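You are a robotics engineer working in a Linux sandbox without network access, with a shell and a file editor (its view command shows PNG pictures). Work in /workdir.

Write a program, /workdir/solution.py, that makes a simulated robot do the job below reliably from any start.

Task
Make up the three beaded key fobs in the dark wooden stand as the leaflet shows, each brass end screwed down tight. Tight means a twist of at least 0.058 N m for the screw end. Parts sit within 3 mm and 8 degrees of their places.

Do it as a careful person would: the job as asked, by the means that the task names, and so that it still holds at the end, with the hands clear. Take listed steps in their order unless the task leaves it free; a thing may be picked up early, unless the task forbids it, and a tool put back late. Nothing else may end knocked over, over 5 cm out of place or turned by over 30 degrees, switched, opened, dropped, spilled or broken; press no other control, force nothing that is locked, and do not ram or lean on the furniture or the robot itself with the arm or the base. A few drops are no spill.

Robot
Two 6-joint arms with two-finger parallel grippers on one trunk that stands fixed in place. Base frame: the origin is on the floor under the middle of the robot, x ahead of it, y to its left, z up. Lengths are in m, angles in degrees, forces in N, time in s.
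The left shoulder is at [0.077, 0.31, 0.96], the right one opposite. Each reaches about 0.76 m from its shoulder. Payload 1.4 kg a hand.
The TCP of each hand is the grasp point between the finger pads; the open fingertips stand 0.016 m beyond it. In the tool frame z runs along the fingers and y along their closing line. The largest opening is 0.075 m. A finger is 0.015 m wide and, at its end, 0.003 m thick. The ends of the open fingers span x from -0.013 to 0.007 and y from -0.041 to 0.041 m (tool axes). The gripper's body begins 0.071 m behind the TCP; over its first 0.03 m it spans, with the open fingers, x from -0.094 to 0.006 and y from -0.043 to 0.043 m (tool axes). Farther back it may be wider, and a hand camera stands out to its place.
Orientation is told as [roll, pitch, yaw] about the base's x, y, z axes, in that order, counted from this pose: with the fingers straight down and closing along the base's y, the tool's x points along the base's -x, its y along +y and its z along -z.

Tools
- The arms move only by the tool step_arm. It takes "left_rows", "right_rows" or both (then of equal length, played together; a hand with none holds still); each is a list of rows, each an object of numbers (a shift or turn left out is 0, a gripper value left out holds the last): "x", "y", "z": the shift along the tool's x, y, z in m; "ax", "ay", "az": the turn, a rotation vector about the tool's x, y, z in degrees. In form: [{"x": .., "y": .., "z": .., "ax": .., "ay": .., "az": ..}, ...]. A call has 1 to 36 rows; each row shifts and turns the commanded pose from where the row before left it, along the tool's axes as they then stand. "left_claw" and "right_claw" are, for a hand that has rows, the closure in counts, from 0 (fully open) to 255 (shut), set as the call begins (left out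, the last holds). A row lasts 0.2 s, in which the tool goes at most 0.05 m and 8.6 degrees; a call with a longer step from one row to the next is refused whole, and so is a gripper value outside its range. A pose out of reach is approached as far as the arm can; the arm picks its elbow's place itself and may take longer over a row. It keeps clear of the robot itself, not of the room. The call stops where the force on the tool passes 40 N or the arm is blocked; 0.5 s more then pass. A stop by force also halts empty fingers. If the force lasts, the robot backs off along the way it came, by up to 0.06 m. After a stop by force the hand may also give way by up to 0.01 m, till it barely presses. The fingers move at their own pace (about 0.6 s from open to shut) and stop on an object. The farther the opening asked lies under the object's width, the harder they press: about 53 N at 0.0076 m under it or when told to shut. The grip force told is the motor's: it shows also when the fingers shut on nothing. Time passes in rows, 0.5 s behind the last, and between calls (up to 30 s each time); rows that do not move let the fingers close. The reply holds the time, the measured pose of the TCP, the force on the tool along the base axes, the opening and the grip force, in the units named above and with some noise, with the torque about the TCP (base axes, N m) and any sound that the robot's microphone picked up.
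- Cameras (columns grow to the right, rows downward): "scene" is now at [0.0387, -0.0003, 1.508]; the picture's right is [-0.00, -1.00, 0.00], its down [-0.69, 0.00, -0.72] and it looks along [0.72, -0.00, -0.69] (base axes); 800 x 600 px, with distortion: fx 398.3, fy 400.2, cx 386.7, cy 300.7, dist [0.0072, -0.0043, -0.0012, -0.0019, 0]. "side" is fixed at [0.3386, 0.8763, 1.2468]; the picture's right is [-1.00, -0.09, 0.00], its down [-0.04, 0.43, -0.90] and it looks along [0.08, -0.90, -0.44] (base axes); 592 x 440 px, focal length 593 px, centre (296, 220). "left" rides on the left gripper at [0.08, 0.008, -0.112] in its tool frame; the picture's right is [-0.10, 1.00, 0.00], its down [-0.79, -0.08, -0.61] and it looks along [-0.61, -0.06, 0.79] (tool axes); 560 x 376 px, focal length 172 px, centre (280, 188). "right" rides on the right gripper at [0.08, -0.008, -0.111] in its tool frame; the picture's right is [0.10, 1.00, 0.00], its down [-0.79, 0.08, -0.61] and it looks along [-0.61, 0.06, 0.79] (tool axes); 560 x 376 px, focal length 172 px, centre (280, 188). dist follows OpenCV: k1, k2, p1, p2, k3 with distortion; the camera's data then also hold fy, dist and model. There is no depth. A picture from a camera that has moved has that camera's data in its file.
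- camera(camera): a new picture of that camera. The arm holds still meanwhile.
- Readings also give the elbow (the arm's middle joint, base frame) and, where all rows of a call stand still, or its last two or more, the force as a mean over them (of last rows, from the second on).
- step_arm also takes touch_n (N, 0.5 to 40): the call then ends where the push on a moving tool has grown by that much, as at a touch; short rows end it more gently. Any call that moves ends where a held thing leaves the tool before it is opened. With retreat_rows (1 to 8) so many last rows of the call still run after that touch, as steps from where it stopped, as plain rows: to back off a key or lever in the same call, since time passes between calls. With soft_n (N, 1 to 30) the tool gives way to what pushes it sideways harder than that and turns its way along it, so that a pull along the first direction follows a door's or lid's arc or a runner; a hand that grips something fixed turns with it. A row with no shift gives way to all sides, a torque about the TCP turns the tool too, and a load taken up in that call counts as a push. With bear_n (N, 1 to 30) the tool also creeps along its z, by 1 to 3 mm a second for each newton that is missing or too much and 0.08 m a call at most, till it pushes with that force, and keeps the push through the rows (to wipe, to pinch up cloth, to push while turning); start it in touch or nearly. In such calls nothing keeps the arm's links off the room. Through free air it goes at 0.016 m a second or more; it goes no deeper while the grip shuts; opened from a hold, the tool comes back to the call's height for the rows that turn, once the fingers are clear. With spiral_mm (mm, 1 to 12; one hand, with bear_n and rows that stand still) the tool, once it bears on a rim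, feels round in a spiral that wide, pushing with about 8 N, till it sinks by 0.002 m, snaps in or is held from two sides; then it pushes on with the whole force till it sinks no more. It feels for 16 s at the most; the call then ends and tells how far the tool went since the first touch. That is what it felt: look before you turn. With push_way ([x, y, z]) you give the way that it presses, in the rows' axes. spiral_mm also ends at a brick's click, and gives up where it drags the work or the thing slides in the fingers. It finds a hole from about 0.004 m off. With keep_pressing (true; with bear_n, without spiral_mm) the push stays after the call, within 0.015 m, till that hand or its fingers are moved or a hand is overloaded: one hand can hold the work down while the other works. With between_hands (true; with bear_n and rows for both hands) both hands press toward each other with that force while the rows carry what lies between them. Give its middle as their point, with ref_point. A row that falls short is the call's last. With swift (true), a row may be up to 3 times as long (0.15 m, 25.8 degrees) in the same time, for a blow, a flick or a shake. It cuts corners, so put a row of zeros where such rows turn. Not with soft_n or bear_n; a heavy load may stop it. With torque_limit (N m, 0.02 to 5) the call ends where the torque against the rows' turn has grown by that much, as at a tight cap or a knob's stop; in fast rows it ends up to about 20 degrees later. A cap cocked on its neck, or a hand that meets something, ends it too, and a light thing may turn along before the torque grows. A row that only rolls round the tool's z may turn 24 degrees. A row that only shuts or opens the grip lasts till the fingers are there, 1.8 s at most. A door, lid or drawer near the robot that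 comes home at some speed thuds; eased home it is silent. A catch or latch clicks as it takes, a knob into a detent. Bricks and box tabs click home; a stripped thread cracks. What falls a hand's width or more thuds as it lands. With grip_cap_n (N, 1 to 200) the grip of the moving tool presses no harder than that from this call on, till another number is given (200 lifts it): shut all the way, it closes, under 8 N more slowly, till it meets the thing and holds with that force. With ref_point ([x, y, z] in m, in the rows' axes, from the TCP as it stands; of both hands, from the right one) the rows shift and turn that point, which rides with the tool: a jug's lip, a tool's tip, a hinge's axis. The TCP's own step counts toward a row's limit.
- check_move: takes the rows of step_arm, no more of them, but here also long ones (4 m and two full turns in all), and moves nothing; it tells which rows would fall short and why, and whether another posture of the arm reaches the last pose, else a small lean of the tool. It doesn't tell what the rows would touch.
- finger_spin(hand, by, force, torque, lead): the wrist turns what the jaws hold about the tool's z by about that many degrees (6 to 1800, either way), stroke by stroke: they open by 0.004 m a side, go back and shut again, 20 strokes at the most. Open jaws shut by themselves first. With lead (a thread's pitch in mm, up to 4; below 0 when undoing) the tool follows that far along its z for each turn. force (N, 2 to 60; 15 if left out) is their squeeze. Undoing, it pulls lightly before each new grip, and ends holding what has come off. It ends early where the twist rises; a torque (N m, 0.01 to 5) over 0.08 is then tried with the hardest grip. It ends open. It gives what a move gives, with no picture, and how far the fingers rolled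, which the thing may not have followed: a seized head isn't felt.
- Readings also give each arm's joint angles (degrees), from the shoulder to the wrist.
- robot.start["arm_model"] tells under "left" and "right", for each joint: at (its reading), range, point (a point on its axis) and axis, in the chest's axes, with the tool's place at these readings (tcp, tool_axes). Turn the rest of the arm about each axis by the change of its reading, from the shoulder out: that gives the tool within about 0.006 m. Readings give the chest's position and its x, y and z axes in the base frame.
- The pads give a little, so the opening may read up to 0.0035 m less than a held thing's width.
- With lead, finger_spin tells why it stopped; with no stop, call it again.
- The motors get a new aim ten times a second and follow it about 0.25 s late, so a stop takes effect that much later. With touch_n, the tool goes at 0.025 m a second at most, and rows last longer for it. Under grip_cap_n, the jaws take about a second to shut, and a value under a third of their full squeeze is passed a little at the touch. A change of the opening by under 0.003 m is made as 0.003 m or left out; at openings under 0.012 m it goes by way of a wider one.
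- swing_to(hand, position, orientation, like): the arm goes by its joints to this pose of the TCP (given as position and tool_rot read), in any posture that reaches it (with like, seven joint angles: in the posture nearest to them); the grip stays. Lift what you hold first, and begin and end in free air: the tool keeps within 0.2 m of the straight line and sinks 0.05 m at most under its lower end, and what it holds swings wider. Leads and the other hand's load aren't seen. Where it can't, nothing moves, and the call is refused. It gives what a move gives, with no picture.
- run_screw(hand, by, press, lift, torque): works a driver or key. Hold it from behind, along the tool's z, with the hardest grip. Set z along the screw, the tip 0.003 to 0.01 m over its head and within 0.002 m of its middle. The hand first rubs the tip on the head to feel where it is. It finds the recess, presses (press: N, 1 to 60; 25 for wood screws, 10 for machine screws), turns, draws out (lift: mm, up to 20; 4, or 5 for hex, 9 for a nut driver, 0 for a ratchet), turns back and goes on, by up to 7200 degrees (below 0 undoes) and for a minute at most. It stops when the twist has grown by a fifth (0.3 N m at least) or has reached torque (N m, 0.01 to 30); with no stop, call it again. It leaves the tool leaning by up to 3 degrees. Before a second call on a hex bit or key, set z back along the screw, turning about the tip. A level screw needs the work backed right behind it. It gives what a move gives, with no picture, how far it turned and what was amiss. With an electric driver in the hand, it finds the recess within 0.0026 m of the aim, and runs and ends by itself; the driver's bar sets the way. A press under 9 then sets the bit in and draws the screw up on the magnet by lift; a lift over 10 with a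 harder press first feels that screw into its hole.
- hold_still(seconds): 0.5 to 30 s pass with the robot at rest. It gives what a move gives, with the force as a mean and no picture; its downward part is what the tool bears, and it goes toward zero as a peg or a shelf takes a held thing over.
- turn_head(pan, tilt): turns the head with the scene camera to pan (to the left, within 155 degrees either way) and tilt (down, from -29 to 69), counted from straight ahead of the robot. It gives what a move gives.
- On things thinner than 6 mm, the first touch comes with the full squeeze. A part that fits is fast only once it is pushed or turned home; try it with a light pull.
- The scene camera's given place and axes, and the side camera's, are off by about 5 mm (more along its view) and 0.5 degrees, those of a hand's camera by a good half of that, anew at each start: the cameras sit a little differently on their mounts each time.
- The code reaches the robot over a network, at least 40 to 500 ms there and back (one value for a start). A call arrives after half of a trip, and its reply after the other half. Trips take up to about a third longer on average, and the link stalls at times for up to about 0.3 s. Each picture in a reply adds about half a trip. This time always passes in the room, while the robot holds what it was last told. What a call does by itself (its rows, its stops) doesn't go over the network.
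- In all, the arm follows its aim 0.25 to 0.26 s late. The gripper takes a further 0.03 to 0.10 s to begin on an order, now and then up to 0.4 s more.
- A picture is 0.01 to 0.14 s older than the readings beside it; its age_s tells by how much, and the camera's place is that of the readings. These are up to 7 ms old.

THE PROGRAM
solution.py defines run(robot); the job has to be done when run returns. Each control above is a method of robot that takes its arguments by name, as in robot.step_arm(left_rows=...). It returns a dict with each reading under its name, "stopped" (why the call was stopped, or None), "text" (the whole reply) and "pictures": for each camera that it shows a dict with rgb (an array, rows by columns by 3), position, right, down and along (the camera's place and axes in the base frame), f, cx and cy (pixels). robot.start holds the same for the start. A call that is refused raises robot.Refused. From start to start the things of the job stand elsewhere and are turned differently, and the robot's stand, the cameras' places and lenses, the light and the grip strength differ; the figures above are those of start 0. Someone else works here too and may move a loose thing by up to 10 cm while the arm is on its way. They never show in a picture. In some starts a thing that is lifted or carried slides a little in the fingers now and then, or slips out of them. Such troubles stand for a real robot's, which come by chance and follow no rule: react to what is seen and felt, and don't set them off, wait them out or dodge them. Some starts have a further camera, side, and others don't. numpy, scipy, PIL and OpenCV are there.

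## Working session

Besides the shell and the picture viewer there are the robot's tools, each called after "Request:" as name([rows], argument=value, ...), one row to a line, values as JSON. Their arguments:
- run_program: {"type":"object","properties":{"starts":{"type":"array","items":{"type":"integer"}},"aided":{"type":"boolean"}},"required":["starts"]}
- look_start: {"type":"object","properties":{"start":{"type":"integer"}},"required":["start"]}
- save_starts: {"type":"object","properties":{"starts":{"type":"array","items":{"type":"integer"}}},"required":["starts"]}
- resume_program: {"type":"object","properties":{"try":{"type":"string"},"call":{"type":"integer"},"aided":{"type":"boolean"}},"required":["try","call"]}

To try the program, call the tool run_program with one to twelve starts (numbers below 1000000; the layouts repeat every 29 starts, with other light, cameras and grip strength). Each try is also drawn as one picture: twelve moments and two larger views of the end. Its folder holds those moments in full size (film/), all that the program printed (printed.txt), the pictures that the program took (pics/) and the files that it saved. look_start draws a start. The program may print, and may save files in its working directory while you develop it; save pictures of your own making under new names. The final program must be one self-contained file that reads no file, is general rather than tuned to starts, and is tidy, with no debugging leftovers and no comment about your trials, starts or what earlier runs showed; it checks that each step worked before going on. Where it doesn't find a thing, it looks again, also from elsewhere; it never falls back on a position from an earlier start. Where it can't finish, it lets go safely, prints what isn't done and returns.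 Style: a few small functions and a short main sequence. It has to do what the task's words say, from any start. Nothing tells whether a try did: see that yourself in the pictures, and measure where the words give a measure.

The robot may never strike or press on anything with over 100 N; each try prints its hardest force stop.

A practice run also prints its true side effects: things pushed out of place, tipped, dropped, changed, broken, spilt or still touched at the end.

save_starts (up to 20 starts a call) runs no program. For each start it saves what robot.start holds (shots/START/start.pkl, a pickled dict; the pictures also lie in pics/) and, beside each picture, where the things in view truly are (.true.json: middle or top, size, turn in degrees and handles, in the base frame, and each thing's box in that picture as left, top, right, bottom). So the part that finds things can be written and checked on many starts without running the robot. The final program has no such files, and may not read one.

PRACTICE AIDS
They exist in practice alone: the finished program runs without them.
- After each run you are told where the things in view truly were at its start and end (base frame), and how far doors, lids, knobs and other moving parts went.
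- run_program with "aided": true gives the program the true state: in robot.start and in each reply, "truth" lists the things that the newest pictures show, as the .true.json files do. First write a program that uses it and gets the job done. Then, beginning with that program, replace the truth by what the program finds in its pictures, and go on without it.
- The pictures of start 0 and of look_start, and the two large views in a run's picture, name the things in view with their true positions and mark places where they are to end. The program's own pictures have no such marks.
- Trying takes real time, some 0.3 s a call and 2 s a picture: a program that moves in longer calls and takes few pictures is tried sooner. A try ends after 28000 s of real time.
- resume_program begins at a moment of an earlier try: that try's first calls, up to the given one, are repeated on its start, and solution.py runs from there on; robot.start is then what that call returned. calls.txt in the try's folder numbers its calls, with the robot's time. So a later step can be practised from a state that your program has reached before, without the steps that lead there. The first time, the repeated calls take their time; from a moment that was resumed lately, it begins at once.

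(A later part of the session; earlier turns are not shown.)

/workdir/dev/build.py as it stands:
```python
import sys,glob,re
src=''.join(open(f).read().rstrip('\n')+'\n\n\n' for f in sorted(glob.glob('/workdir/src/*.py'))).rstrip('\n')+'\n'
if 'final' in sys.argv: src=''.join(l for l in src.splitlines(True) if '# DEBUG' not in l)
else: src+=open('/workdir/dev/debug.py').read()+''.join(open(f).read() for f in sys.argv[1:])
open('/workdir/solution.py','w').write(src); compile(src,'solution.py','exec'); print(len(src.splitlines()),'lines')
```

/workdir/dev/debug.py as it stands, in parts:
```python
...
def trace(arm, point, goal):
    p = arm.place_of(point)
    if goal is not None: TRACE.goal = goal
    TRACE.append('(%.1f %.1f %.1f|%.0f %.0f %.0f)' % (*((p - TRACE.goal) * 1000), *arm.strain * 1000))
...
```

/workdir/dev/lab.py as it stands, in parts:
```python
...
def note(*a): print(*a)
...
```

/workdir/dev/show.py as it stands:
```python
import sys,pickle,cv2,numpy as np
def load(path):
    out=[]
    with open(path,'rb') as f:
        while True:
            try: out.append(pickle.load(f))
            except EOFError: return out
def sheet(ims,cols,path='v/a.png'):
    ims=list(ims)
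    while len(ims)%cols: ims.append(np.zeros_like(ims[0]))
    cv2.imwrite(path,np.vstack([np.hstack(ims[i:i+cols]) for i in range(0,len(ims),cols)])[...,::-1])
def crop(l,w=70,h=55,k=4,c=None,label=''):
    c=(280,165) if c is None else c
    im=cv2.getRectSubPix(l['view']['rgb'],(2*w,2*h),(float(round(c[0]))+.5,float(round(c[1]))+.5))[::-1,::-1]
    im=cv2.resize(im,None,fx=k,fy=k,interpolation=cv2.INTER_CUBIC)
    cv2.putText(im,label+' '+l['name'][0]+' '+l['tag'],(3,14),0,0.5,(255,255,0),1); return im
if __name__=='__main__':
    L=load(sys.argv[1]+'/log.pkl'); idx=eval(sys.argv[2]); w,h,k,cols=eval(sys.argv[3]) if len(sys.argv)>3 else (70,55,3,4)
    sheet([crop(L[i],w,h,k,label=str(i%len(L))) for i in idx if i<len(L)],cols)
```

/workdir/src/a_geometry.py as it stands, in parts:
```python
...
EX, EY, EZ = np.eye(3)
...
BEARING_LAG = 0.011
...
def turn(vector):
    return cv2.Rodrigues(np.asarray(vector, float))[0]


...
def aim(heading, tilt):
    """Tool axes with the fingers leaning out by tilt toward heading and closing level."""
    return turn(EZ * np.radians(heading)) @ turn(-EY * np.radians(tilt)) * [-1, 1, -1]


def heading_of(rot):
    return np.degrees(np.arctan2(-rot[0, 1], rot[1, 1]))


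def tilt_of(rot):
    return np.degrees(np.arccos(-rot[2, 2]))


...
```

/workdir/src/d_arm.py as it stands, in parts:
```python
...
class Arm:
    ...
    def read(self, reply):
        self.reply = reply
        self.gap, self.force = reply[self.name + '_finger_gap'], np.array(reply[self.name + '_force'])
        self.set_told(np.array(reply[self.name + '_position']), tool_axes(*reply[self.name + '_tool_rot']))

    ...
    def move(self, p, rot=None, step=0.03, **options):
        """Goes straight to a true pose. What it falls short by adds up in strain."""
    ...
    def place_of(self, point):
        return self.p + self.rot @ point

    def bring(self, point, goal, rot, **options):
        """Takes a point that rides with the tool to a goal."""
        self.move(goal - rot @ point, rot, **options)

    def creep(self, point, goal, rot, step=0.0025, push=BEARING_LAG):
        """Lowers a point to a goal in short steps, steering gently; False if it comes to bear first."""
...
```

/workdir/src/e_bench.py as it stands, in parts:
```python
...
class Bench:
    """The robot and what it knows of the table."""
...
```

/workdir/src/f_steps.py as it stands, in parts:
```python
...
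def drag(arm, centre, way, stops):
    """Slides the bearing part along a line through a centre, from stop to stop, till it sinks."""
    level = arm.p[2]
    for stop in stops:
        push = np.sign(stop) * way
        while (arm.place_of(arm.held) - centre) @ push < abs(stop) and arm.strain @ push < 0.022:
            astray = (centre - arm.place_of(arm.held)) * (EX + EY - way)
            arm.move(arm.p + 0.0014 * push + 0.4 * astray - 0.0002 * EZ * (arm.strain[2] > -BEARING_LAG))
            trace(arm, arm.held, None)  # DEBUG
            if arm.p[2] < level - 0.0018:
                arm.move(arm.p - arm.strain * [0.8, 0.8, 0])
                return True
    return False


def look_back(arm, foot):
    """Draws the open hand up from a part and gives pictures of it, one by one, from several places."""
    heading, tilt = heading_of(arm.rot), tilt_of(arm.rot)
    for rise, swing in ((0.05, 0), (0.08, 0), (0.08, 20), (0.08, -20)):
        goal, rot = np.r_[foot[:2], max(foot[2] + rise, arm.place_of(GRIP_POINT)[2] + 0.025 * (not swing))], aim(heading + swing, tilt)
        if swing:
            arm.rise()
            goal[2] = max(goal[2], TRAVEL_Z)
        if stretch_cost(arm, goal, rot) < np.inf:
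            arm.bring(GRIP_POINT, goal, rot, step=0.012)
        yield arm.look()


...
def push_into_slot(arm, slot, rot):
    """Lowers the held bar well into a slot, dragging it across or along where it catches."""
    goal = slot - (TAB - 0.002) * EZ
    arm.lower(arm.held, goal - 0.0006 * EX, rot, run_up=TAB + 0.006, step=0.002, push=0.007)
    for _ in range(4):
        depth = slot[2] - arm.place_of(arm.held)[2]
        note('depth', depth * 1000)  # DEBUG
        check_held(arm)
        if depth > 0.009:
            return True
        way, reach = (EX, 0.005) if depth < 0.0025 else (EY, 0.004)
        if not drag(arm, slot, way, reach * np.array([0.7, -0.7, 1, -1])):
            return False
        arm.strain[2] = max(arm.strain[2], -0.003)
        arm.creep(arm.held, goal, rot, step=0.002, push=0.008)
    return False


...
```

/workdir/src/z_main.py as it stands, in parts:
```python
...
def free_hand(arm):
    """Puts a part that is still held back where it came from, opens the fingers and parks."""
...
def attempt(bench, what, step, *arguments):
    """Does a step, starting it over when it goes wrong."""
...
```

```bash
cd /workdir && grep -l "held thing left" runs/02[234]_*/notes.txt; grep -h -B3 "held thing left" runs/02[234]_*/notes.txt | cut -c1-160; awk '/===== bar 3/,/===== bead 1 of fob 1/' runs/024_start29/notes.txt | cut -c1-330
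```

```text
runs/022_start6/notes.txt
runs/023_start15/notes.txt
runs/023_start17/notes.txt
stroke [-0.46  0.75  0.44] [-0.1  -0.1   1.79] gap 0.0149 by 101.2443 [-0.04, -0.03, 0.05] 
stroke [ 0.32  0.66 -0.58] [-1.14 -2.58  0.97] gap 0.0149 by 101.3464 [-0.05, -0.05, 0.01] 
stroke [ 0.62 -0.33  0.64] [-1.28 -0.05 -1.1 ] gap 0.0149 by 101.4761 [-0.01, -0.03, 0.04] 
STOPPED stopped in row 1 (left hand): the held thing left the tool; the commanded pose is now the measured one
--
  end on #988 end score 0.51 [ 0.3 -0.5 -3. ] 
STOPPED stopped in row 9 (left hand): the torque grew by the amount asked; the commanded pose is now the measured one
stroke [-0.25  0.23 -0.55] [-1.18 -0.54 -0.11] gap 0.0149 by 5.8916 [-0.07, -0.07, 0.06] 
STOPPED stopped in row 1 (left hand): the held thing left the tool; the commanded pose is now the measured one
--
stroke [ 0.2  -0.    0.23] [ 0.06 -0.24 -2.69] gap 0.0149 by 2.2305 [0.03, 0.04, 0.04] 
STOPPED stopped in row 8 (left hand): the torque grew by the amount asked; the commanded pose is now the measured one
stroke [0.46 0.67 1.23] [ 0.62  0.41 -0.29] gap 0.0149 by 2.4772 [-0.02, -0.02, 0.04] 
STOPPED stopped in row 4 (left hand): the held thing left the tool; the commanded pose is now the measured one
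--
   trace (-0.8 -0.9 9.1|1 1 1) (-0.2 -0.4 5.7|1 1 1) (-0.3 0.0 3.9|1 0 1) (0.9 1.4 2.4|-0 -1 -0) (0.1 -0.0 -0.4|-0 -0 0)
held [ 5.94 -0.   17.62] aside -0.0017 gap 0.0152
first stroke 61.0 -19.0 31.0
STOPPED stopped in row 6 (right hand): the held thing left the tool; the commanded pose is now the measured one
--
   trace (0.4 1.8 7.7|-1 -1 -0) (1.6 0.5 5.7|-2 -0 -1) (0.2 0.1 3.2|-2 -0 -1) (-1.0 1.2 -1.9|-1 -2 2)
held [ 5.67  0.   18.9 ] aside 0.1961 gap 0.0153
first stroke 14.5 -65.5 31.0
STOPPED stopped in row 7 (left hand): the held thing left the tool; the commanded pose is now the measured one
===== bar 3 t 471.1 418.5
call 407 offset [0. 0. 0.] 0
survey #411 holder (array([475.69,  12.63]), 5.6) green orange yellow orange red blue white black white green black purple blue yellow brown
plan right cost 0.2 [484.65  13.51 744.5 ] headings 36 30 tilt 37 hold 0.05 
  sight #415 bar score 0.73 [ 0.7 -0.   0. ] truth bead [11.4  3.5  0.1] tilt 0
  sight #417 bar score 0.74 [ 0.6 -0.2  0. ] truth bead [11.3  3.3  0.1] tilt 0
   trace (0.6 0.0 9.3|-0 0 -0) (-0.1 -0.1 7.3|0 0 -1) (-0.1 -1.0 4.3|0 1 -0) (-0.2 -0.5 1.1|0 2 0)
held [34.66  0.   55.35] aside 0.4609 gap 0.0028
  socket #426 bar score 0.89 [-0.2 -0.7 17. ] truth bead [ 13.1   4.6 -10.9] tilt 1
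  in hand #430 bar score 0.73 [ 0.  -0.1  3.3] truth bead [10.6  3.  -0.1] tilt 0
  in hand #432 bar score 0.70 [0.  0.2 1.6] truth bead [10.   2.9  0.2] tilt 0
  slot #432 bar score 0.89 [-0.4 -0.8  0. ] truth bead [  8.6   2.2 -14. ] tilt 0
   trace (1.1 0.5 19.1|-1 -1 -0) (-1.3 -0.2 16.3|-0 -0 0) (0.7 0.5 16.1|-1 -0 -1) (0.5 0.6 15.1|-1 -1 -2) (-0.2 0.9 13.5|-0 -1 -3) (0.2 1.0 13.4|-1 -2 -5) (-0.5 0.6 9.3|-0 -2 -3) (-0.2 0.8 7.9|-0 -3 -3) (-0.3 -0.2 6.2|-0 -2 -4) (0.3 -0.3 4.3|-1 -2 -4) (-0.0 -0.4 1.2|-1 -2 -3) (-0.3 -0.5 -1.4|-0 -2 -2)
depth 17.4435
  confirm #449 bar score 0.78 [ 0.  -0.3  1.2] truth bead [10.6  4.2  0. ] tilt 0
===== bead 1 of fob 1 t 527.9 418.5
```

```bash
cd /workdir && grep -B8 -A10 "held thing left" runs/023_start15/notes.txt | cut -c1-170 | head -24; echo ------; awk '/===== bar 2/,/===== bar 3/' runs/024_start29/notes.txt | cut -c1-420
```

```text
call 1342 offset [8.95 6.1  0.  ] 40
survey #1344 holder (array([388.88, -44.42]), -33.7) yellow purple
plan right cost 1.2 [392.77 -13.36 761.5 ] headings 42 24 tilt 31 hold 0.005 
  sight #1347 end score 0.73 [0.5 0.8 0. ] 
  sight #1350 end score 0.63 [0.5 0.9 0. ] 
   trace (-0.8 -0.9 9.1|1 1 1) (-0.2 -0.4 5.7|1 1 1) (-0.3 0.0 3.9|1 0 1) (0.9 1.4 2.4|-0 -1 -0) (0.1 -0.0 -0.4|-0 -0 0)
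held [ 5.94 -0.   17.62] aside -0.0017 gap 0.0152
first stroke 61.0 -19.0 31.0
STOPPED stopped in row 6 (right hand): the held thing left the tool; the commanded pose is now the measured one
TROUBLE brass end 3 the arm was stopped
===== brass end 3 t 2001.9 2003.2
call 1363 offset [8.95 6.1  0.  ] 40
survey #1365 holder (array([385.54, -42.69]), -33.7) yellow purple
plan right cost 1.2 [389.42 -11.63 761.5 ] headings 42 24 tilt 31 hold 0.005 
  sight #1370 end score 0.42 [-16.8   8.4   0. ] 
  sight #1372 end score 0.40 [-22.1   3.5   0. ] 
   trace (-0.7 -0.8 7.3|0 0 1) (0.7 0.7 5.8|-1 -1 0) (-0.2 -0.2 2.6|-0 -0 1) (0.3 -0.5 0.4|-1 0 1)
TROUBLE brass end 3 the fingers did not close on the end
===== brass end 3 t 2029.6 2030.9
------
===== bar 2 t 35.8 410.9
call 363 offset [0. 0. 0.] 0
survey #367 holder (array([476.45,  12.56]), 6.3) green orange yellow orange red blue black white white green black purple blue yellow brown
plan right cost 1.1 [490.84 -36.16 744.5 ] headings 42 36 tilt 43 hold 0.05 
  sight #371 bar score 0.73 [0.9 0.  0. ] truth bead [11.7  3.8  0.1] tilt 0
  sight #373 bar score 0.75 [0.9 0.  0. ] truth bead [11.7  3.8  0.1] tilt 0
   trace (1.3 0.2 11.3|-0 0 1) (0.4 0.1 8.1|0 0 1) (0.5 0.2 6.5|-0 -0 1) (0.6 0.4 3.8|-1 -0 1) (-0.4 0.7 2.0|-0 -1 0) (-1.2 -0.7 -2.7|1 0 2)
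held [35.58 -0.   50.58] aside -0.3068 gap 0.0028
  socket #384 bar score 0.89 [-0.6 -0.1 17. ] truth bead [ 13.1   4.7 -11.9] tilt 1
  in hand #388 bar score 0.78 [0.  0.1 2.5] truth bead [11.1  3.7  1. ] tilt 0
  in hand #390 bar score 0.76 [0.  0.1 1.5] truth bead [11.4  3.6  0.1] tilt 0
  slot #390 bar score 0.89 [ 0.2 -0.3  0. ] truth bead [ 11.2   2.7 -12. ] tilt 0
   trace (-0.6 -1.1 18.6|1 1 3) (0.9 0.3 18.1|-0 1 1) (-0.2 -0.3 16.6|0 1 1) (0.2 0.2 15.8|0 1 -0) (0.1 0.6 13.8|0 -0 -0) (0.4 -0.1 12.4|-0 0 -1) (-0.2 -0.1 9.7|0 0 -0) (0.3 0.3 9.2|0 0 -2) (-0.3 -0.1 5.1|0 0 0) (-0.1 0.1 2.5|0 -0 1) (0.1 0.1 2.2|0 -0 -1) (-0.2 0.6 0.4|0 -1 -1)
depth 15.5778
  confirm #407 bar score 0.79 [0.  0.5 0.9] truth bead [11.2  3.7  0. ] tilt 0
===== bar 3 t 471.1 418.5
```

```bash
cd /workdir && awk '/===== bar 1/,/===== bar 2/' runs/024_start29/notes.txt | cut -c1-360; awk '/===== bar 3/,/===== bead 1 of fob 1/' runs/024_start41/notes.txt | cut -c1-200 | head -3; grep -h "^depth" runs/02[34]_*/notes.txt | awk '{printf "%.0f ", $2}'
```

```text
===== bar 1 t 35.8 68.2
call 49 offset [0. 0. 0.] 0
survey #51 holder (array([477.61,  12.82]), 5.6) green orange yellow orange red blue black white white green black purple blue yellow brown
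plan left cost 0.5 [481.72  63.46 744.5 ] headings -18 -24 tilt 37 hold 0.05 
  sight #55 bar score 0.72 [ 2.  -0.2  0. ] truth bead [11.7  3.3  0.1] tilt 0
  sight #58 bar score 0.73 [ 1.9 -0.4  0. ] truth bead [11.6  3.1  0.1] tilt 0
   trace (-1.3 0.2 12.7|1 -1 2) (-0.5 0.0 10.4|1 -1 2) (1.7 -0.9 9.7|-1 0 -0) (-0.6 0.1 6.4|1 -0 1) (-0.2 -0.5 3.4|1 1 1) (-0.7 0.1 1.8|1 0 0) (-0.8 0.1 -1.9|2 0 1)
held [34.34  0.   52.89] aside 1.1364 gap 0.0025
  socket #72 bar score 0.89 [-1.6 -1.1 17. ] truth bead [ 13.    2.  -12.9] tilt 1
  in hand #77 bar score 0.73 [ 0.  -0.1  3.2] truth bead [10.9  4.1  0.3] tilt 0
  in hand #80 bar score 0.68 [0.  0.1 1.3] truth bead [10.8  2.8  0.5] tilt 0
  slot #80 bar score 0.89 [ 0.1 -1.1  0. ] truth bead [ 11.1   2.9 -11. ] tilt 0
   trace (-1.1 0.2 20.8|1 -0 1) (-0.7 -0.7 18.9|1 1 1) (0.7 -0.8 16.6|-0 1 2) (1.0 -0.8 15.8|-1 2 0) (0.8 -0.8 15.7|-1 2 -2) (1.3 -1.4 15.5|-1 3 -3) (1.3 -1.4 15.4|-2 4 -5) (1.6 -1.7 15.1|-3 5 -7) (1.8 -1.5 15.6|-4 6 -9)
depth 0.433
   trace (1.9 -1.7 15.1|-3 7 -9) (2.4 -1.3 15.1|-2 7 -9) (3.4 -1.3 14.6|-2 7 -9) (4.3 -1.5 15.1|-1 8 -10) (4.4 -1.5 15.0|-2 9 -10) (4.6 -1.6 15.6|-4 9 -11) (4.4 -1.6 15.4|-5 10 -11) (4.5 -1.8 15.7|-6 10 -11) (4.4 -2.0 15.5|-7 11 -11) (4.5 -1.9 15.8|-8 12 -11) (3.6 -1.7 15.5|-8 12 -11) (3.2 -1.4 15.0|-9 13 -11) (2.8 -1.3 15.8|-10 13 -11) (1.4 -0.8 15.4|-10 13
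depth 5.1205
   trace (-1.8 -0.7 11.4|1 9 -10) (-1.6 -0.2 11.1|1 9 -9) (-1.5 -0.0 11.1|1 10 -10) (-1.4 0.5 10.9|2 11 -10) (-1.3 0.6 11.2|2 12 -10) (-1.3 0.6 10.9|3 13 -10) (-1.0 0.8 11.1|3 14 -10) (-1.2 1.3 11.0|4 15 -11) (-1.2 1.5 10.9|4 16 -11) (-0.9 1.6 11.3|4 17 -11) (-0.8 1.7 11.1|4 18 -11) (-0.7 1.7 11.0|4 20 -11) (-0.7 1.9 10.9|5 21 -11) (-0.6 1.8 11.6|5 22 -12) (
  in hand #190 bar score 0.71 [ 0.  -0.6 -1.1] truth bead [13.6  1.8  0.5] tilt 8
  in hand #193 bar score 0.73 [ 0.   0.2 -5.8] truth bead [13.9  2.1  0.8] tilt 8
  slot #193 bar score 0.89 [-0.3 -0.1  0. ] truth bead [ 12.8   2.8 -13. ] tilt 8
   trace (-0.7 -0.1 18.7|0 0 1) (-1.2 0.2 17.2|1 -0 1) (-0.6 -0.3 16.6|1 0 -0) (-0.3 -0.4 15.2|1 0 -1) (0.9 -1.2 16.1|0 1 -4) (1.0 -1.3 15.5|0 2 -5) (1.3 -1.6 15.3|-0 3 -7)
depth 0.7487
   trace (1.4 -1.6 15.0|1 4 -7) (1.8 -1.1 14.8|2 4 -7) (3.3 -1.3 14.5|2 5 -7) (4.2 -1.2 14.8|2 5 -7) (4.9 -1.5 15.1|0 6 -8) (4.8 -1.5 15.3|-1 6 -8) (5.0 -1.7 15.5|-2 7 -9) (5.0 -1.8 15.3|-3 7 -9) (5.2 -1.8 15.4|-5 8 -9) (4.9 -1.7 15.4|-5 9 -9) (4.9 -1.7 15.3|-6 9 -9) (4.9 -1.8 15.8|-8 10 -10) (4.5 -1.6 15.8|-8 10 -10) (3.9 -1.4 15.4|-9 11 -10) (2.4 -0.8 15.6
depth 4.8762
   trace (6.1 -5.1 10.9|-11 18 -8) (6.1 -5.1 11.4|-13 19 -9) (6.0 -5.2 11.6|-15 21 -9) (5.8 -5.1 11.8|-17 22 -10) (5.9 -4.6 11.8|-19 23 -10)
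  in hand #260 bar score 0.73 [ 0.  -0.1 -1.2] truth bead [13.3  1.9  0.4] tilt 8
  in hand #263 bar score 0.75 [ 0.   0.1 -8.4] truth bead [13.6  1.9  0.9] tilt 8
  slot #263 bar score 0.89 [0.1 0.1 0. ] truth bead [ 11.9   2.9 -11. ] tilt 8
   trace (-1.9 0.5 20.0|1 -0 -0) (-2.2 0.6 17.6|2 -1 0) (-0.1 -1.2 15.6|2 1 0) (1.5 -1.7 15.7|0 2 -2) (1.2 -1.3 15.0|0 2 -3) (1.5 -1.4 15.1|-1 3 -5) (1.9 -0.5 15.0|-2 3 -7)
depth 0.962
   trace (2.1 -0.5 14.5|-1 3 -7) (2.0 -0.3 14.3|1 3 -7) (3.0 -0.7 14.5|1 4 -7) (3.9 -1.0 14.7|1 4 -8) (5.2 -1.5 14.3|1 5 -8) (6.0 -1.5 14.8|-0 6 -8) (5.9 -1.8 14.4|-2 6 -8) (6.1 -1.8 14.9|-3 7 -9) (6.1 -1.8 15.0|-4 8 -9) (6.6 -1.8 15.3|-5 8 -10) (6.1 -2.8 15.5|-6 10 -10) (5.8 -2.4 15.1|-7 10 -10) (5.7 -2.4 15.2|-8 11 -10) (4.6 -2.0 15.5|-8 12 -10) (3.7 -1.5 
depth 5.3746
   trace (5.9 -5.0 11.3|-11 20 -10) (5.7 -4.9 10.9|-13 21 -10) (6.1 -3.2 10.7|-15 20 -10) (6.2 -3.5 11.3|-17 22 -11) (5.8 -3.2 11.3|-19 23 -11) (5.7 -3.2 11.2|-21 21 -11) (5.4 -3.3 11.6|-22 20 -12) (5.1 -3.2 11.7|-24 19 -12) (5.1 -3.0 12.2|-26 17 -12) (4.8 -3.1 12.3|-27 16 -12) (4.6 -2.9 12.8|-28 15 -13) (4.4 -3.0 12.9|-30 14 -13) (4.1 -3.3 12.9|-31 13 -13) 
  in hand #342 bar score 0.76 [0.  0.5 1.5] truth bead [11.3  2.5  0.6] tilt 2
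  in hand #344 bar score 0.75 [ 0.  0. -1.] truth bead [11.2  2.7  0.7] tilt 2
  slot #344 bar score 0.89 [ 0.3 -0.2  0. ] truth bead [12.2  2.7 -9. ] tilt 2
   trace (-0.7 0.5 21.0|-0 0 0) (-0.3 -0.4 18.0|-0 1 1) (-0.1 -0.1 17.6|0 1 -0) (-0.5 -0.7 15.4|1 1 -0) (0.7 -1.1 16.1|-0 2 -3) (1.2 -1.2 13.1|-1 2 -2) (1.4 -0.8 11.9|-1 3 -3) (0.9 -0.7 10.3|-2 3 -3) (0.9 -0.7 9.9|-2 4 -5) (1.1 -0.9 8.3|-3 4 -5) (1.0 -0.9 5.3|-3 5 -4) (0.8 -0.9 5.0|-3 5 -6) (0.9 -0.7 4.7|-4 5 -7)
depth 11.3495
  confirm #363 bar score 0.81 [0.  0.7 0.3] truth bead [11.2  2.7  0. ] tilt 0
===== bar 2 t 35.8 410.9
===== bar 3 t 106.0 156.4
call 171 offset [13.8 -0.9  0. ] 1
survey #175 holder (array([ 383.56, -166.3 ]), -25.4) yellow green orange orange black red white blue black white green brown purple yellow blue brown
0 12 3 17 11 15 17 4 17 17 15 17 6 19 1 12 0 18 1 19 0 16 -0 4 13 12 17 11 1 9 12 16 0 5 12 18 5 12 1 5 18 0 11 16 15 17 17 17 16 17 12 16 16 17 0 5 1 5 1 5 11 16 17 12 15 0 16 4 12 17 15 15 12 12 4 18 17 16 16 15 -0 4 17 4 11 0 18 11 9 16 6 18 17 4 12 0 16 5 12 11 17 5 16 16 16 16 16 15 12 
```

```bash
cd /workdir && awk '/===== bar 1/,/===== bar 2/' runs/024_start29/notes.txt | sed -n '14,17p' | cut -c1-3000; grep -n "" runs/024_start29/calls.txt | sed -n '95,100p'
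```

```text
depth 0.433
   trace (1.9 -1.7 15.1|-3 7 -9) (2.4 -1.3 15.1|-2 7 -9) (3.4 -1.3 14.6|-2 7 -9) (4.3 -1.5 15.1|-1 8 -10) (4.4 -1.5 15.0|-2 9 -10) (4.6 -1.6 15.6|-4 9 -11) (4.4 -1.6 15.4|-5 10 -11) (4.5 -1.8 15.7|-6 10 -11) (4.4 -2.0 15.5|-7 11 -11) (4.5 -1.9 15.8|-8 12 -11) (3.6 -1.7 15.5|-8 12 -11) (3.2 -1.4 15.0|-9 13 -11) (2.8 -1.3 15.8|-10 13 -11) (1.4 -0.8 15.4|-10 13 -11) (-0.3 -0.3 15.5|-10 13 -11) (-1.4 0.3 12.9|-10 13 -9) (-2.8 -2.6 10.7|-2 8 -5) (-2.1 -0.5 10.8|-1 7 -7) (-1.8 -0.6 10.9|-0 7 -9)
depth 5.1205
   trace (-1.8 -0.7 11.4|1 9 -10) (-1.6 -0.2 11.1|1 9 -9) (-1.5 -0.0 11.1|1 10 -10) (-1.4 0.5 10.9|2 11 -10) (-1.3 0.6 11.2|2 12 -10) (-1.3 0.6 10.9|3 13 -10) (-1.0 0.8 11.1|3 14 -10) (-1.2 1.3 11.0|4 15 -11) (-1.2 1.5 10.9|4 16 -11) (-0.9 1.6 11.3|4 17 -11) (-0.8 1.7 11.1|4 18 -11) (-0.7 1.7 11.0|4 20 -11) (-0.7 1.9 10.9|5 21 -11) (-0.6 1.8 11.6|5 22 -12) (-0.8 2.0 11.5|5 23 -12) (-0.7 2.2 11.3|5 21 -11) (-0.3 3.4 11.0|5 19 -11) (-0.4 3.0 11.3|5 18 -12) (-0.4 3.0 10.8|6 17 -11) (-0.3 2.8 10.8|6 16 -11) (-0.3 2.9 10.5|6 15 -11) (-0.4 2.6 10.7|6 14 -11) (-0.5 1.6 10.9|6 13 -11) (-0.9 1.3 10.8|7 13 -11) (-0.7 0.7 10.8|7 12 -11) (-0.9 0.1 10.9|7 11 -12) (-1.1 -0.2 11.0|7 10 -12) (-1.1 -0.3 11.0|8 9 -12) (-1.6 -0.5 10.8|9 8 -11) (-1.4 -0.6 10.9|9 7 -12) (-1.3 -0.7 11.0|9 6 -12) (-1.3 -0.9 10.9|10 5 -12) (-1.2 -1.4 11.0|10 4 -12) (-1.2 -1.6 10.7|10 3 -11) (-1.2 -1.5 10.7|10 2 -11) (-1.2 -1.6 10.4|11 1 -11) (-1.0 -1.8 10.8|11 -0 -11) (-0.9 -1.9 10.7|11 -1 -11) (-1.1 -2.1 10.6|12 -2 -11) (-0.9 -2.3 10.7|12 -3 -11) (-0.9 -2.2 10.8|12 -4 -11) (-0.8 -2.4 10.8|12 -5 -11) (-0.6 -2.5 10.8|12 -6 -11) (-0.5 -2.7 10.8|12 -7 -11) (-0.4 -2.9 10.6|13 -8 -11) (-0.3 -2.9 10.3|13 -7 -11) (-0.8 -4.2 10.8|13 -5 -11) (-0.6 -4.6 10.8|13 -3 -11) (3.5 -6.3 10.2|10 -1 -11) (6.6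 -7.7 10.4|7 2 -11) (7.8 -8.0 10.5|4 3 -11) (7.6 -7.7 10.4|1 4 -11) (8.0 -7.3 10.4|-2 5 -11) (8.1 -7.3 10.7|-4 6 -11) (8.0 -7.3 11.3|-7 7 -12) (7.6 -7.1 11.1|-9 8 -12) (7.7 -7.2 11.2|-11 9 -12) (7.7 -6.7 11.7|-14 10 -12) (7.4 -6.6 11.3|-16 11 -12) (7.2 -6.5 11.2|-18 12 -12) (7.1 -6.4 11.8|-20 13 -12) (7.0 -6.3 11.9|-23 14 -12) (6.9 -6.4 12.0|-25 16 -12) (6.6 -6.2 13.0|-27 17 -13) (6.3 -5.9 12.4|-29 18 -12) (4.4 -4.9 14.8|-29 18 -15) (-10.2 -2.9 15.3|-18 18 -16) (-14.6 -3.3 14.8|-11 20 -15) (-14.2 -1.9 14.4|-7 20 -15) (-13.6 -1.3 13.9|-3 20 -15) (-12.8 -1.2 13.9|1 21 -15) (-12.1 -0.6 13.8|4 22 -15) (-10.5 -1.2 13.8|7 21 -15) (-6.5 -2.7 13.8|7 22 -15) (-3.4 -4.0 14.2|7 21 -15)
95:95 122.9 s step_arm
96:96 124.0 s step_arm
97:97 125.0 s step_arm
98:98 126.0 s step_arm
99:99 127.1 s step_arm
100:100 128.1 s step_arm
```

```bash
cd /workdir && for f in runs/02[234]_*/notes.txt; do awk -v f=$f '/^plan/{p=$0} /^depth/{s=s" "sprintf("%.0f",$2); n++} /confirm.*bar/{ if(n>1) print substr(f,6,12), s, " | ", substr(p,6,5), substr(p,index(p,"headings")); s=""; n=0}' $f; done
```

```text
022_start10/  5 12  |  left  headings -51 -36 tilt 31 hold 0.05 
022_start11/  1 6 -0 6 5 12  |  right headings 33 24 tilt 52 hold 0.05 
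022_start11/  5 12  |  right headings 32 24 tilt 46 hold 0.05 
022_start4/n  1 17  |  right headings 32 30 tilt 40 hold 0.05 
022_start6/n  6 13  |  left  headings -32 -36 tilt 40 hold 0.05 
022_start6/n  5 12  |  right headings 17 12 tilt 34 hold 0.05 
022_start8/n  3 17  |  left  headings -44 -42 tilt 34 hold 0.05 
022_start8/n  5 16  |  right headings 29 30 tilt 31 hold 0.05 
022_start9/n  0 15  |  right headings 33 30 tilt 37 hold 0.05 
022_start9/n  0 12  |  right headings 27 24 tilt 31 hold 0.05 
023_start14/  0 12  |  left  headings -23 -24 tilt 40 hold 0.05 
023_start14/  3 17  |  left  headings -28 -30 tilt 46 hold 0.05 
023_start15/  4 17  |  left  headings -66 -30 tilt 43 hold 0.05 
023_start17/  6 19  |  left  headings -24 -36 tilt 31 hold 0.05 
023_start17/  1 12  |  left  headings -30 -42 tilt 34 hold 0.05 
023_start17/  0 18  |  right headings 31 18 tilt 34 hold 0.05 
023_start18/  1 19  |  right headings 40 12 tilt 46 hold 0.05 
023_start18/  0 16  |  right headings 40 12 tilt 40 hold 0.05 
023_start18/  -0 4 13  |  right headings 37 6 tilt 37 hold 0.05 
023_start30/  1 9 12  |  right headings 33 6 tilt 49 hold 0.05 
023_start30/  0 5 12  |  right headings 22 -6 tilt 40 hold 0.05 
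023_start31/  5 12  |  right headings 32 30 tilt 40 hold 0.05 
023_start31/  1 5 18  |  right headings 26 30 tilt 34 hold 0.05 
023_start35/  0 11  |  left  headings -27 -30 tilt 40 hold 0.05 
024_start29/  0 5 1 5 1 5 11  |  left  headings -18 -24 tilt 37 hold 0.05 
024_start32/  0 16  |  right headings 28 30 tilt 40 hold 0.05 
024_start33/  4 12  |  left  headings -28 -30 tilt 40 hold 0.05 
024_start36/  4 18  |  right headings 23 24 tilt 31 hold 0.05 
024_start38/  -0 4 17  |  right headings 14 12 tilt 31 hold 0.05 
024_start40/  4 11  |  left  headings -15 -24 tilt 46 hold 0.05 
024_start40/  0 18  |  right headings 35 24 tilt 52 hold 0.05 
024_start41/  9 16  |  right headings 12 36 tilt 31 hold 0.05 
024_start41/  6 18  |  left  headings -61 -36 tilt 37 hold 0.05 
024_start43/  4 12  |  left  headings -30 -30 tilt 40 hold 0.05 
024_start43/  0 16  |  left  headings -28 -30 tilt 46 hold 0.05 
024_start43/  5 12  |  right headings 27 24 tilt 40 hold 0.05 
024_start44/  5 16  |  left  headings -66 -30 tilt 43 hold 0.05 
```

```bash
cd /workdir && export OMP_NUM_THREADS=1 && cat > /tmp/p2.py <<'E'
exec(open('dev/lab.py').read())
import re
rows=[]
for d in sorted(glob.glob('runs/02[234]_*')):
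    L=load(d+'/log.pkl'); looks={l['call']:l for l in L if l['kind']=='look'}
    txt=open(d+'/notes.txt').read()
    for m in re.finditer(r'  slot #(\d+) bar.*?\n   trace (.*?)\ndepth ([-\d.]+)\n(.*?)(?=  confirm|  in hand|TROUBLE)',txt,re.S):
        l=looks[int(m[1])]; p,rot=l['view']['tool']; foot=p+rot@l['held']
        T=[t for t in l['view']['truth'] if t['name']=='bead bar']
        t=min(T,key=lambda t:np.linalg.norm(np.array(t['centre'])-foot-[0,0,.045]))
        depths=[float(m[3])]+[float(x) for x in re.findall(r'depth ([-\d.]+)',m[4])]
        last=[float(x) for x in re.findall(r'-?[\d.]+',m[2].split('(')[-1])]
        yaw=[v for k,v in t.items() if 'turn' in k or 'yaw' in k][0]
        rows.append((any(3<x<7 for x in depths),d[5:],l['name'],yaw,t['tilt'],np.round(depths),last))
for r in sorted(rows,key=lambda r:(r[0],r[3])): 
    if r[0] or len(r[5])>1: print(*r)
import collections
print(collections.Counter((r[3],r[0]) for r in rows if len(r[5])==1))
E
python3 /tmp/p2.py
```

```text
False 024_start41 right -94.0 1 [ 9. 16.] [2.1, -0.0, 7.5, -6.0, -1.0, -8.0]
False 023_start14 left -92.0 0 [ 0. 12.] [4.0, -1.6, 15.9, -6.0, 4.0, -8.0]
False 023_start17 right -91.0 0 [ 0. 18.] [2.5, 0.8, 16.0, -4.0, -2.0, -8.0]
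False 023_start30 right -91.0 0 [ 1.  9. 12.] [0.2, 1.0, 15.0, 1.0, -3.0, -8.0]
False 024_start40 right -91.0 2 [ 0. 18.] [2.7, 1.3, 15.5, -4.0, -2.0, -8.0]
False 024_start43 left -91.0 0 [ 0. 16.] [2.7, -1.8, 15.8, -4.0, 3.0, -8.0]
False 022_start9 right -90.0 0 [ 0. 15.] [1.5, 1.9, 15.9, -5.0, -7.0, -7.0]
False 023_start18 right -90.0 1 [ 1. 19.] [2.3, 0.4, 14.8, -6.0, 1.0, -8.0]
False 023_start18 right -90.0 0 [ 0. 16.] [3.1, 0.8, 15.9, -6.0, -1.0, -8.0]
False 023_start35 left -90.0 1 [ 0. 11.] [2.8, -1.6, 15.7, -5.0, 3.0, -7.0]
False 024_start32 right -90.0 1 [ 0. 16.] [3.4, 1.2, 15.7, -6.0, -1.0, -8.0]
False 022_start4 right -89.0 0 [ 1. 17.] [1.6, 0.6, 15.0, -4.0, -1.0, -8.0]
False 022_start9 right -89.0 0 [ 0. 12.] [1.9, 1.5, 15.8, -4.0, -4.0, -8.0]
False 023_start17 left -89.0 1 [ 1. 12.] [1.8, -2.0, 14.6, -4.0, 4.0, -9.0]
True 024_start29 left -95.0 8 [1. 5.] [1.9, -0.5, 15.0, -2.0, 3.0, -7.0]
True 023_start18 right -94.0 0 [-0.  4. 13.] [2.7, 0.1, 16.1, -6.0, 1.0, -9.0]
True 024_start29 left -94.0 0 [0. 5.] [1.8, -1.5, 15.6, -4.0, 6.0, -9.0]
True 024_start29 left -94.0 8 [1. 5.] [1.3, -1.6, 15.3, -0.0, 3.0, -7.0]
True 022_start8 right -92.0 0 [ 5. 16.] [0.2, 0.9, 11.0, 0.0, -4.0, -8.0]
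True 022_start8 left -91.0 0 [ 3. 17.] [-0.3, -0.2, 12.7, 2.0, 2.0, -8.0]
True 023_start14 left -91.0 1 [ 3. 17.] [0.4, 0.6, 12.8, 2.0, 1.0, -8.0]
True 024_start33 left -91.0 0 [ 4. 12.] [0.6, 0.2, 12.4, 0.0, 0.0, -8.0]
True 024_start40 left -91.0 0 [ 4. 11.] [0.2, -0.3, 12.3, -0.0, 4.0, -8.0]
True 024_start43 right -91.0 0 [ 5. 12.] [1.1, 1.2, 11.5, -3.0, -1.0, -8.0]
True 022_start10 left -90.0 0 [ 5. 12.] [0.2, -0.1, 11.3, -0.0, -0.0, -9.0]
True 022_start6 right -90.0 0 [ 5. 12.] [-0.2, -0.1, 11.0, -0.0, -0.0, -8.0]
True 023_start30 right -90.0 1 [ 0.  5. 12.] [2.8, 0.1, 15.9, -5.0, 0.0, -8.0]
True 023_start31 right -90.0 1 [ 5. 12.] [0.1, -0.1, 11.0, 0.0, 1.0, -8.0]
True 024_start41 left -90.0 0 [ 6. 18.] [1.8, -1.1, 10.1, -5.0, 4.0, -7.0]
True 024_start43 left -90.0 1 [ 4. 12.] [-0.3, -0.4, 11.7, 1.0, 2.0, -8.0]
True 022_start6 left -89.0 1 [ 6. 13.] [0.6, -0.3, 10.3, -2.0, 0.0, -8.0]
True 023_start15 left -89.0 0 [ 4. 17.] [0.3, -1.1, 12.2, -2.0, 2.0, -8.0]
True 023_start17 left -89.0 0 [ 6. 19.] [0.2, -0.4, 10.2, -0.0, 2.0, -8.0]
True 024_start36 right -89.0 0 [ 4. 18.] [0.3, 0.0, 12.0, 1.0, -1.0, -9.0]
True 024_start38 right -89.0 0 [-0.  4. 17.] [1.6, 0.4, 16.4, -5.0, -0.0, -8.0]
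True 024_start44 left -89.0 0 [ 5. 16.] [0.5, -0.8, 11.4, -1.0, 3.0, -7.0]
True 022_start11 right -87.0 1 [ 5. 12.] [0.2, 0.4, 11.2, 0.0, -2.0, -7.0]
True 022_start11 right -86.0 3 [-0.  6.] [-0.3, 0.9, 16.3, -1.0, -2.0, -7.0]
True 022_start11 right -86.0 2 [ 5. 12.] [2.0, 2.2, 10.7, -4.0, -6.0, -9.0]
True 022_start11 right -84.0 1 [1. 6.] [2.2, 1.2, 14.7, -3.0, -4.0, -8.0]
True 023_start31 right -83.0 0 [ 1.  5. 18.] [-0.2, 0.2, 14.8, -2.0, 1.0, -8.0]
Counter({(-91.0, False): 23, (-90.0, False): 19, (-89.0, False): 9, (-92.0, False): 2, (-88.0, False): 2, (-93.0, False): 2, (-94.0, False): 1, (-86.0, False): 1, (-87.0, False): 1})
```

```bash
cd /workdir && export OMP_NUM_THREADS=1 && cat > /tmp/p3.py <<'E'
exec(open('dev/lab.py').read())
import re
rows=[]
for d in sorted(glob.glob('runs/02[234]_*')):
    L=load(d+'/log.pkl'); looks={l['call']:l for l in L if l['kind']=='look'}
    txt=open(d+'/notes.txt').read()
    for m in re.finditer(r'survey #\d+ holder \(array.*?\]\), ([-\d.]+)\).*?\nplan (\w+) .*?headings (\S+) (\S+) tilt (\d+) hold (\S+).*?\n  sight #\d+ bar.*?\n  sight #(\d+) bar.*?\n.*?\nheld .*?aside (\S+).*?\n  socket #(\d+).*?\n.*?\n  in hand #(\d+)',txt):
        calls=[c for c in sorted(looks) if int(m[7])<=c<=int(m[10])]
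        out=[]
        for c in calls:
            l=looks[c]; p,rot=l['view']['tool']
            T=[t for t in l['view']['truth'] if t['name']=='bead bar']
            t=min(T,key=lambda t:np.linalg.norm(np.array(t['centre'])[:2]-p[:2]))
            yaw=[v for k,v in t.items() if 'turn' in k or 'yaw' in k][0]
            out.append((yaw+90,heading_of(rot)))
        out=np.array(out)
        rows.append((out[-1,0],d[5:],m[2],'holder',m[1],'plan',m[3],m[4],'tilt',m[5],'hold',m[6],'aside %.1f'%float(m[8]),'yaw',out[:,0],'head',out[:,1].round(1)))
rows.sort(key=lambda r:r[0])
for r in rows:
    if abs(r[0])>=3: print(*r)
print(len(rows))
E
python3 /tmp/p3.py
```

```text
-4.0 023_start18 right holder 31.0 plan 37 6 tilt 37 hold 0.05 aside -0.5 yaw [29. 27. 27. -4. -4.] head [37.2 37.  37.   5.7  6.2]
-4.0 024_start29 left holder 5.6 plan -18 -24 tilt 37 hold 0.05 aside 1.1 yaw [ 5.  4.  4. -3. -4.] head [-18.4 -18.5 -18.4 -24.  -24.4]
-4.0 024_start41 right holder -24.1 plan 12 36 tilt 31 hold 0.05 aside -1.0 yaw [-25. -27. -27.  -4.  -4.] head [11.8 11.9 12.2 36.  36. ]
-3.0 022_start8 right holder -1.6 plan 34 36 tilt 31 hold 0.05 aside 0.1 yaw [-3. -4. -4. -3. -3.] head [34.5 34.3 34.4 36.2 36. ]
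-3.0 024_start32 left holder -2.6 plan -27 -24 tilt 37 hold 0.05 aside 0.4 yaw [-3. -6. -6. -3. -3.] head [-26.4 -26.4 -26.7 -23.8 -23.7]
3.0 022_start11 right holder 8.1 plan 32 24 tilt 46 hold 0.05 aside 0.1 yaw [9. 9. 9. 2. 3.] head [32.3 32.2 32.2 24.1 24. ]
3.0 024_start60 right holder 0.0 plan 24 24 tilt 34 hold 0.05 aside 0.6 yaw [1. 1. 2. 3. 3.] head [24.3 23.8 23.8 23.9 23.8]
4.0 024_start60 right holder 0.0 plan 24 24 tilt 37 hold 0.05 aside 0.2 yaw [1. 3. 3. 4. 4.] head [24.1 24.1 24.1 24.  23.9]
6.0 022_start11 right holder 9.5 plan 33 24 tilt 52 hold 0.05 aside -0.5 yaw [ 9. 13. 13.  7.  6.] head [33.8 33.5 33.6 24.1 23.7]
7.0 023_start31 right holder -4.5 plan 26 30 tilt 34 hold 0.05 aside 0.6 yaw [1. 1. 2. 7. 7.] head [25.7 25.3 25.4 30.2 30.4]
95
```

```bash
cd /workdir && cat dev/replay.py | head -34; ls dev/*.py /workdir/*.py | tr '\n' ' '; ls runs/024_start29 | head; grep -l "restore\|store" dev/*.py
```

```text
import sys,pickle,time; sys.path.insert(0,'dev')
from show import load, sheet
for f in ('a_geometry','b_pictures','c_arm'): exec(open(f'src/{f}.py').read())
np.set_printoptions(precision=4, suppress=True, linewidth=200)
def record(*a): pass
class Fake:
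    def __init__(s,i): s.start=pickle.load(open(f'shots/{i}/start.pkl','rb'))
    def camera(s,camera): return {'pictures':{camera:s.next}}
class B:
    def anchor(self, fit):
        seen = find_stand(fit, self.stand, (0.05, 0.05)) if fit.share > 0.6 else None
        if seen is None: return False
        shift = self.stand - seen
        if any(arm.sights for arm in self.arms): shift = np.round(shift / MAT_PITCH) * MAT_PITCH
        else: self.origin = self.origin + shift
        fit.at = fit.at + np.r_[shift, 0]
        return True
if __name__=='__main__':
  out={}
  for s in (2,3,4,5,6,7,8,9,10,12):
    b=B(); b.robot=Fake(s); b.origin=np.zeros(2); r=pickle.load(open(f'runs/017_start{s}/scene.pkl','rb')); sc=View(r['pictures']['scene'])
    b.stand=find_stand(sc,(0.58,-0.05),(0.15,0.2)); b.arms=[Arm(b,'left'),Arm(b,'right')]; L=load(f'runs/017_start{s}/log.pkl'); vs=[]
    for a in b.arms[::-1]:
        line=''; views=[]
        for l in L:
            if l['name']!=a.name: continue
            b.robot.next=l['raw']; n=len(a.sights); a.last_fit=(0,0,0); v=a.look(); v.tag=l['tag']; v.name=a.name; v.gap=l['gap']; views.append(v)
            line+=' %s%.2f/%d'%('' if len(a.sights)>n else '*',a.last_fit[0],a.last_fit[1])
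            if len(views)==8: m=a.measure_fingers(views)
        print(s,a.name[0],(m*1000).round(1),line); vs+=views
    for v in vs+[sc]: del v.image
    out[s]=dict(stand=b.stand,scene=sc.__dict__,truth=r['truth'],views=[v.__dict__ for v in vs])
  pickle.dump(out,open('v/data.pkl','wb'))
/workdir/solution.py dev/base0.py dev/build.py dev/cal2.py dev/cal3.py dev/cal4.py dev/cal5.py dev/cal6.py dev/cal7.py dev/core.py dev/dbg.py dev/debug.py dev/e1.py dev/e10.py dev/e11.py dev/e2.py dev/e3.py dev/e4.py dev/e5.py dev/e6.py dev/e7.py dev/e8.py dev/e9.py dev/fitkin.py dev/geo.py dev/grid.py dev/grid2.py dev/kin.py dev/lab.py dev/rect.py dev/replay.py dev/see0.py dev/show.py dev/sil.py dev/t1.py calls.txt
film
film.png
log.pkl
notes.txt
pics
printed.txt
solution.py
dev/dbg.py
dev/debug.py
dev/e10.py
dev/e5.py
dev/e6.py
dev/e8.py
dev/e9.py
dev/lab.py
```

```bash
cd /workdir && export OMP_NUM_THREADS=1 && python3 - <<'E'
p='src/f_steps.py'; s=open(p).read()
s=s.replace("""            astray = (centre - arm.place_of(arm.held)) * (EX + EY - way)
            arm.move(arm.p + 0.0014 * push + 0.4 * astray - 0.0002 * EZ * (arm.strain[2] > -BEARING_LAG))
""","""            astray = (centre - arm.place_of(arm.held)) * (EX + EY - way)
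            steer = 0.4 * astray * (arm.strain * np.sign(astray) < 0.006)
            arm.move(arm.p + 0.0014 * push + steer - 0.0002 * EZ * (arm.strain[2] > -BEARING_LAG))
""")
s=s.replace('''def look_back(arm, foot):''','''def twist(arm):
    """Turns the bearing part to and fro about its upright axis till it sinks."""
    level = arm.p[2]
    arm.move(arm.p - arm.strain * [0.8, 0.8, 0])
    for step in (3, 3, 3, -6, -6, -3, -3, 9):
        arm.bring(arm.held, arm.place_of(arm.held), turn(EZ * np.radians(step)) @ arm.rot)
        trace(arm, arm.held, None)  # DEBUG
        note('twist', heading_of(arm.rot))  # DEBUG
        if arm.p[2] < level - 0.0018:
            return True
    return False


def look_back(arm, foot):''')
s=s.replace("""        way, reach = (EX, 0.005) if depth < 0.0025 else (EY, 0.004)
        if not drag(arm, slot, way, reach * np.array([0.7, -0.7, 1, -1])):
            return False
        arm.strain[2] = max(arm.strain[2], -0.003)
        arm.creep(arm.held, goal, rot, step=0.002, push=0.008)
""","""        stops = np.array([0.0035, -0.0035, 0.005, -0.005])
        if not (drag(arm, slot, EX, stops) if depth < 0.0025 else twist(arm) or drag(arm, slot, EY, 0.8 * stops[:2])):
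            return False
        arm.strain[2] = max(arm.strain[2], -0.003)
        arm.creep(arm.held, goal, aim(heading_of(arm.rot), tilt_of(rot)), step=0.002, push=0.008)
""")
open(p,'w').write(s)
E
cat > dev/x_bars.py <<'E'

_plan_any = plan_any
ERRS = [5, -5, 0, -6, 4, 6]
def plan_any(bench, shape, *a, **k):
    plan = _plan_any(bench, shape, *a, **k)
    e = ERRS[(int(abs(bench.stand[1]) * 997) + sum(map(len, bench.stacks))) % 6]
    note('yaw error', e)
    return plan._replace(second=turn(EZ * np.radians(e)) @ plan.second)
def _run(robot):
    bench = Bench(robot)
    try:
        attempt(bench, 'finding the stand', Bench.settle_in)
        for fob in range(3):
            attempt(bench, f'bar {fob + 1}', set_bar, fob)
    except Unfinished as reason:
        print('The fobs are not finished:', reason)
    for arm in bench.arms:
        free_hand(arm)
E
python3 dev/build.py dev/x_bars.py
```

```text
1338 lines
```

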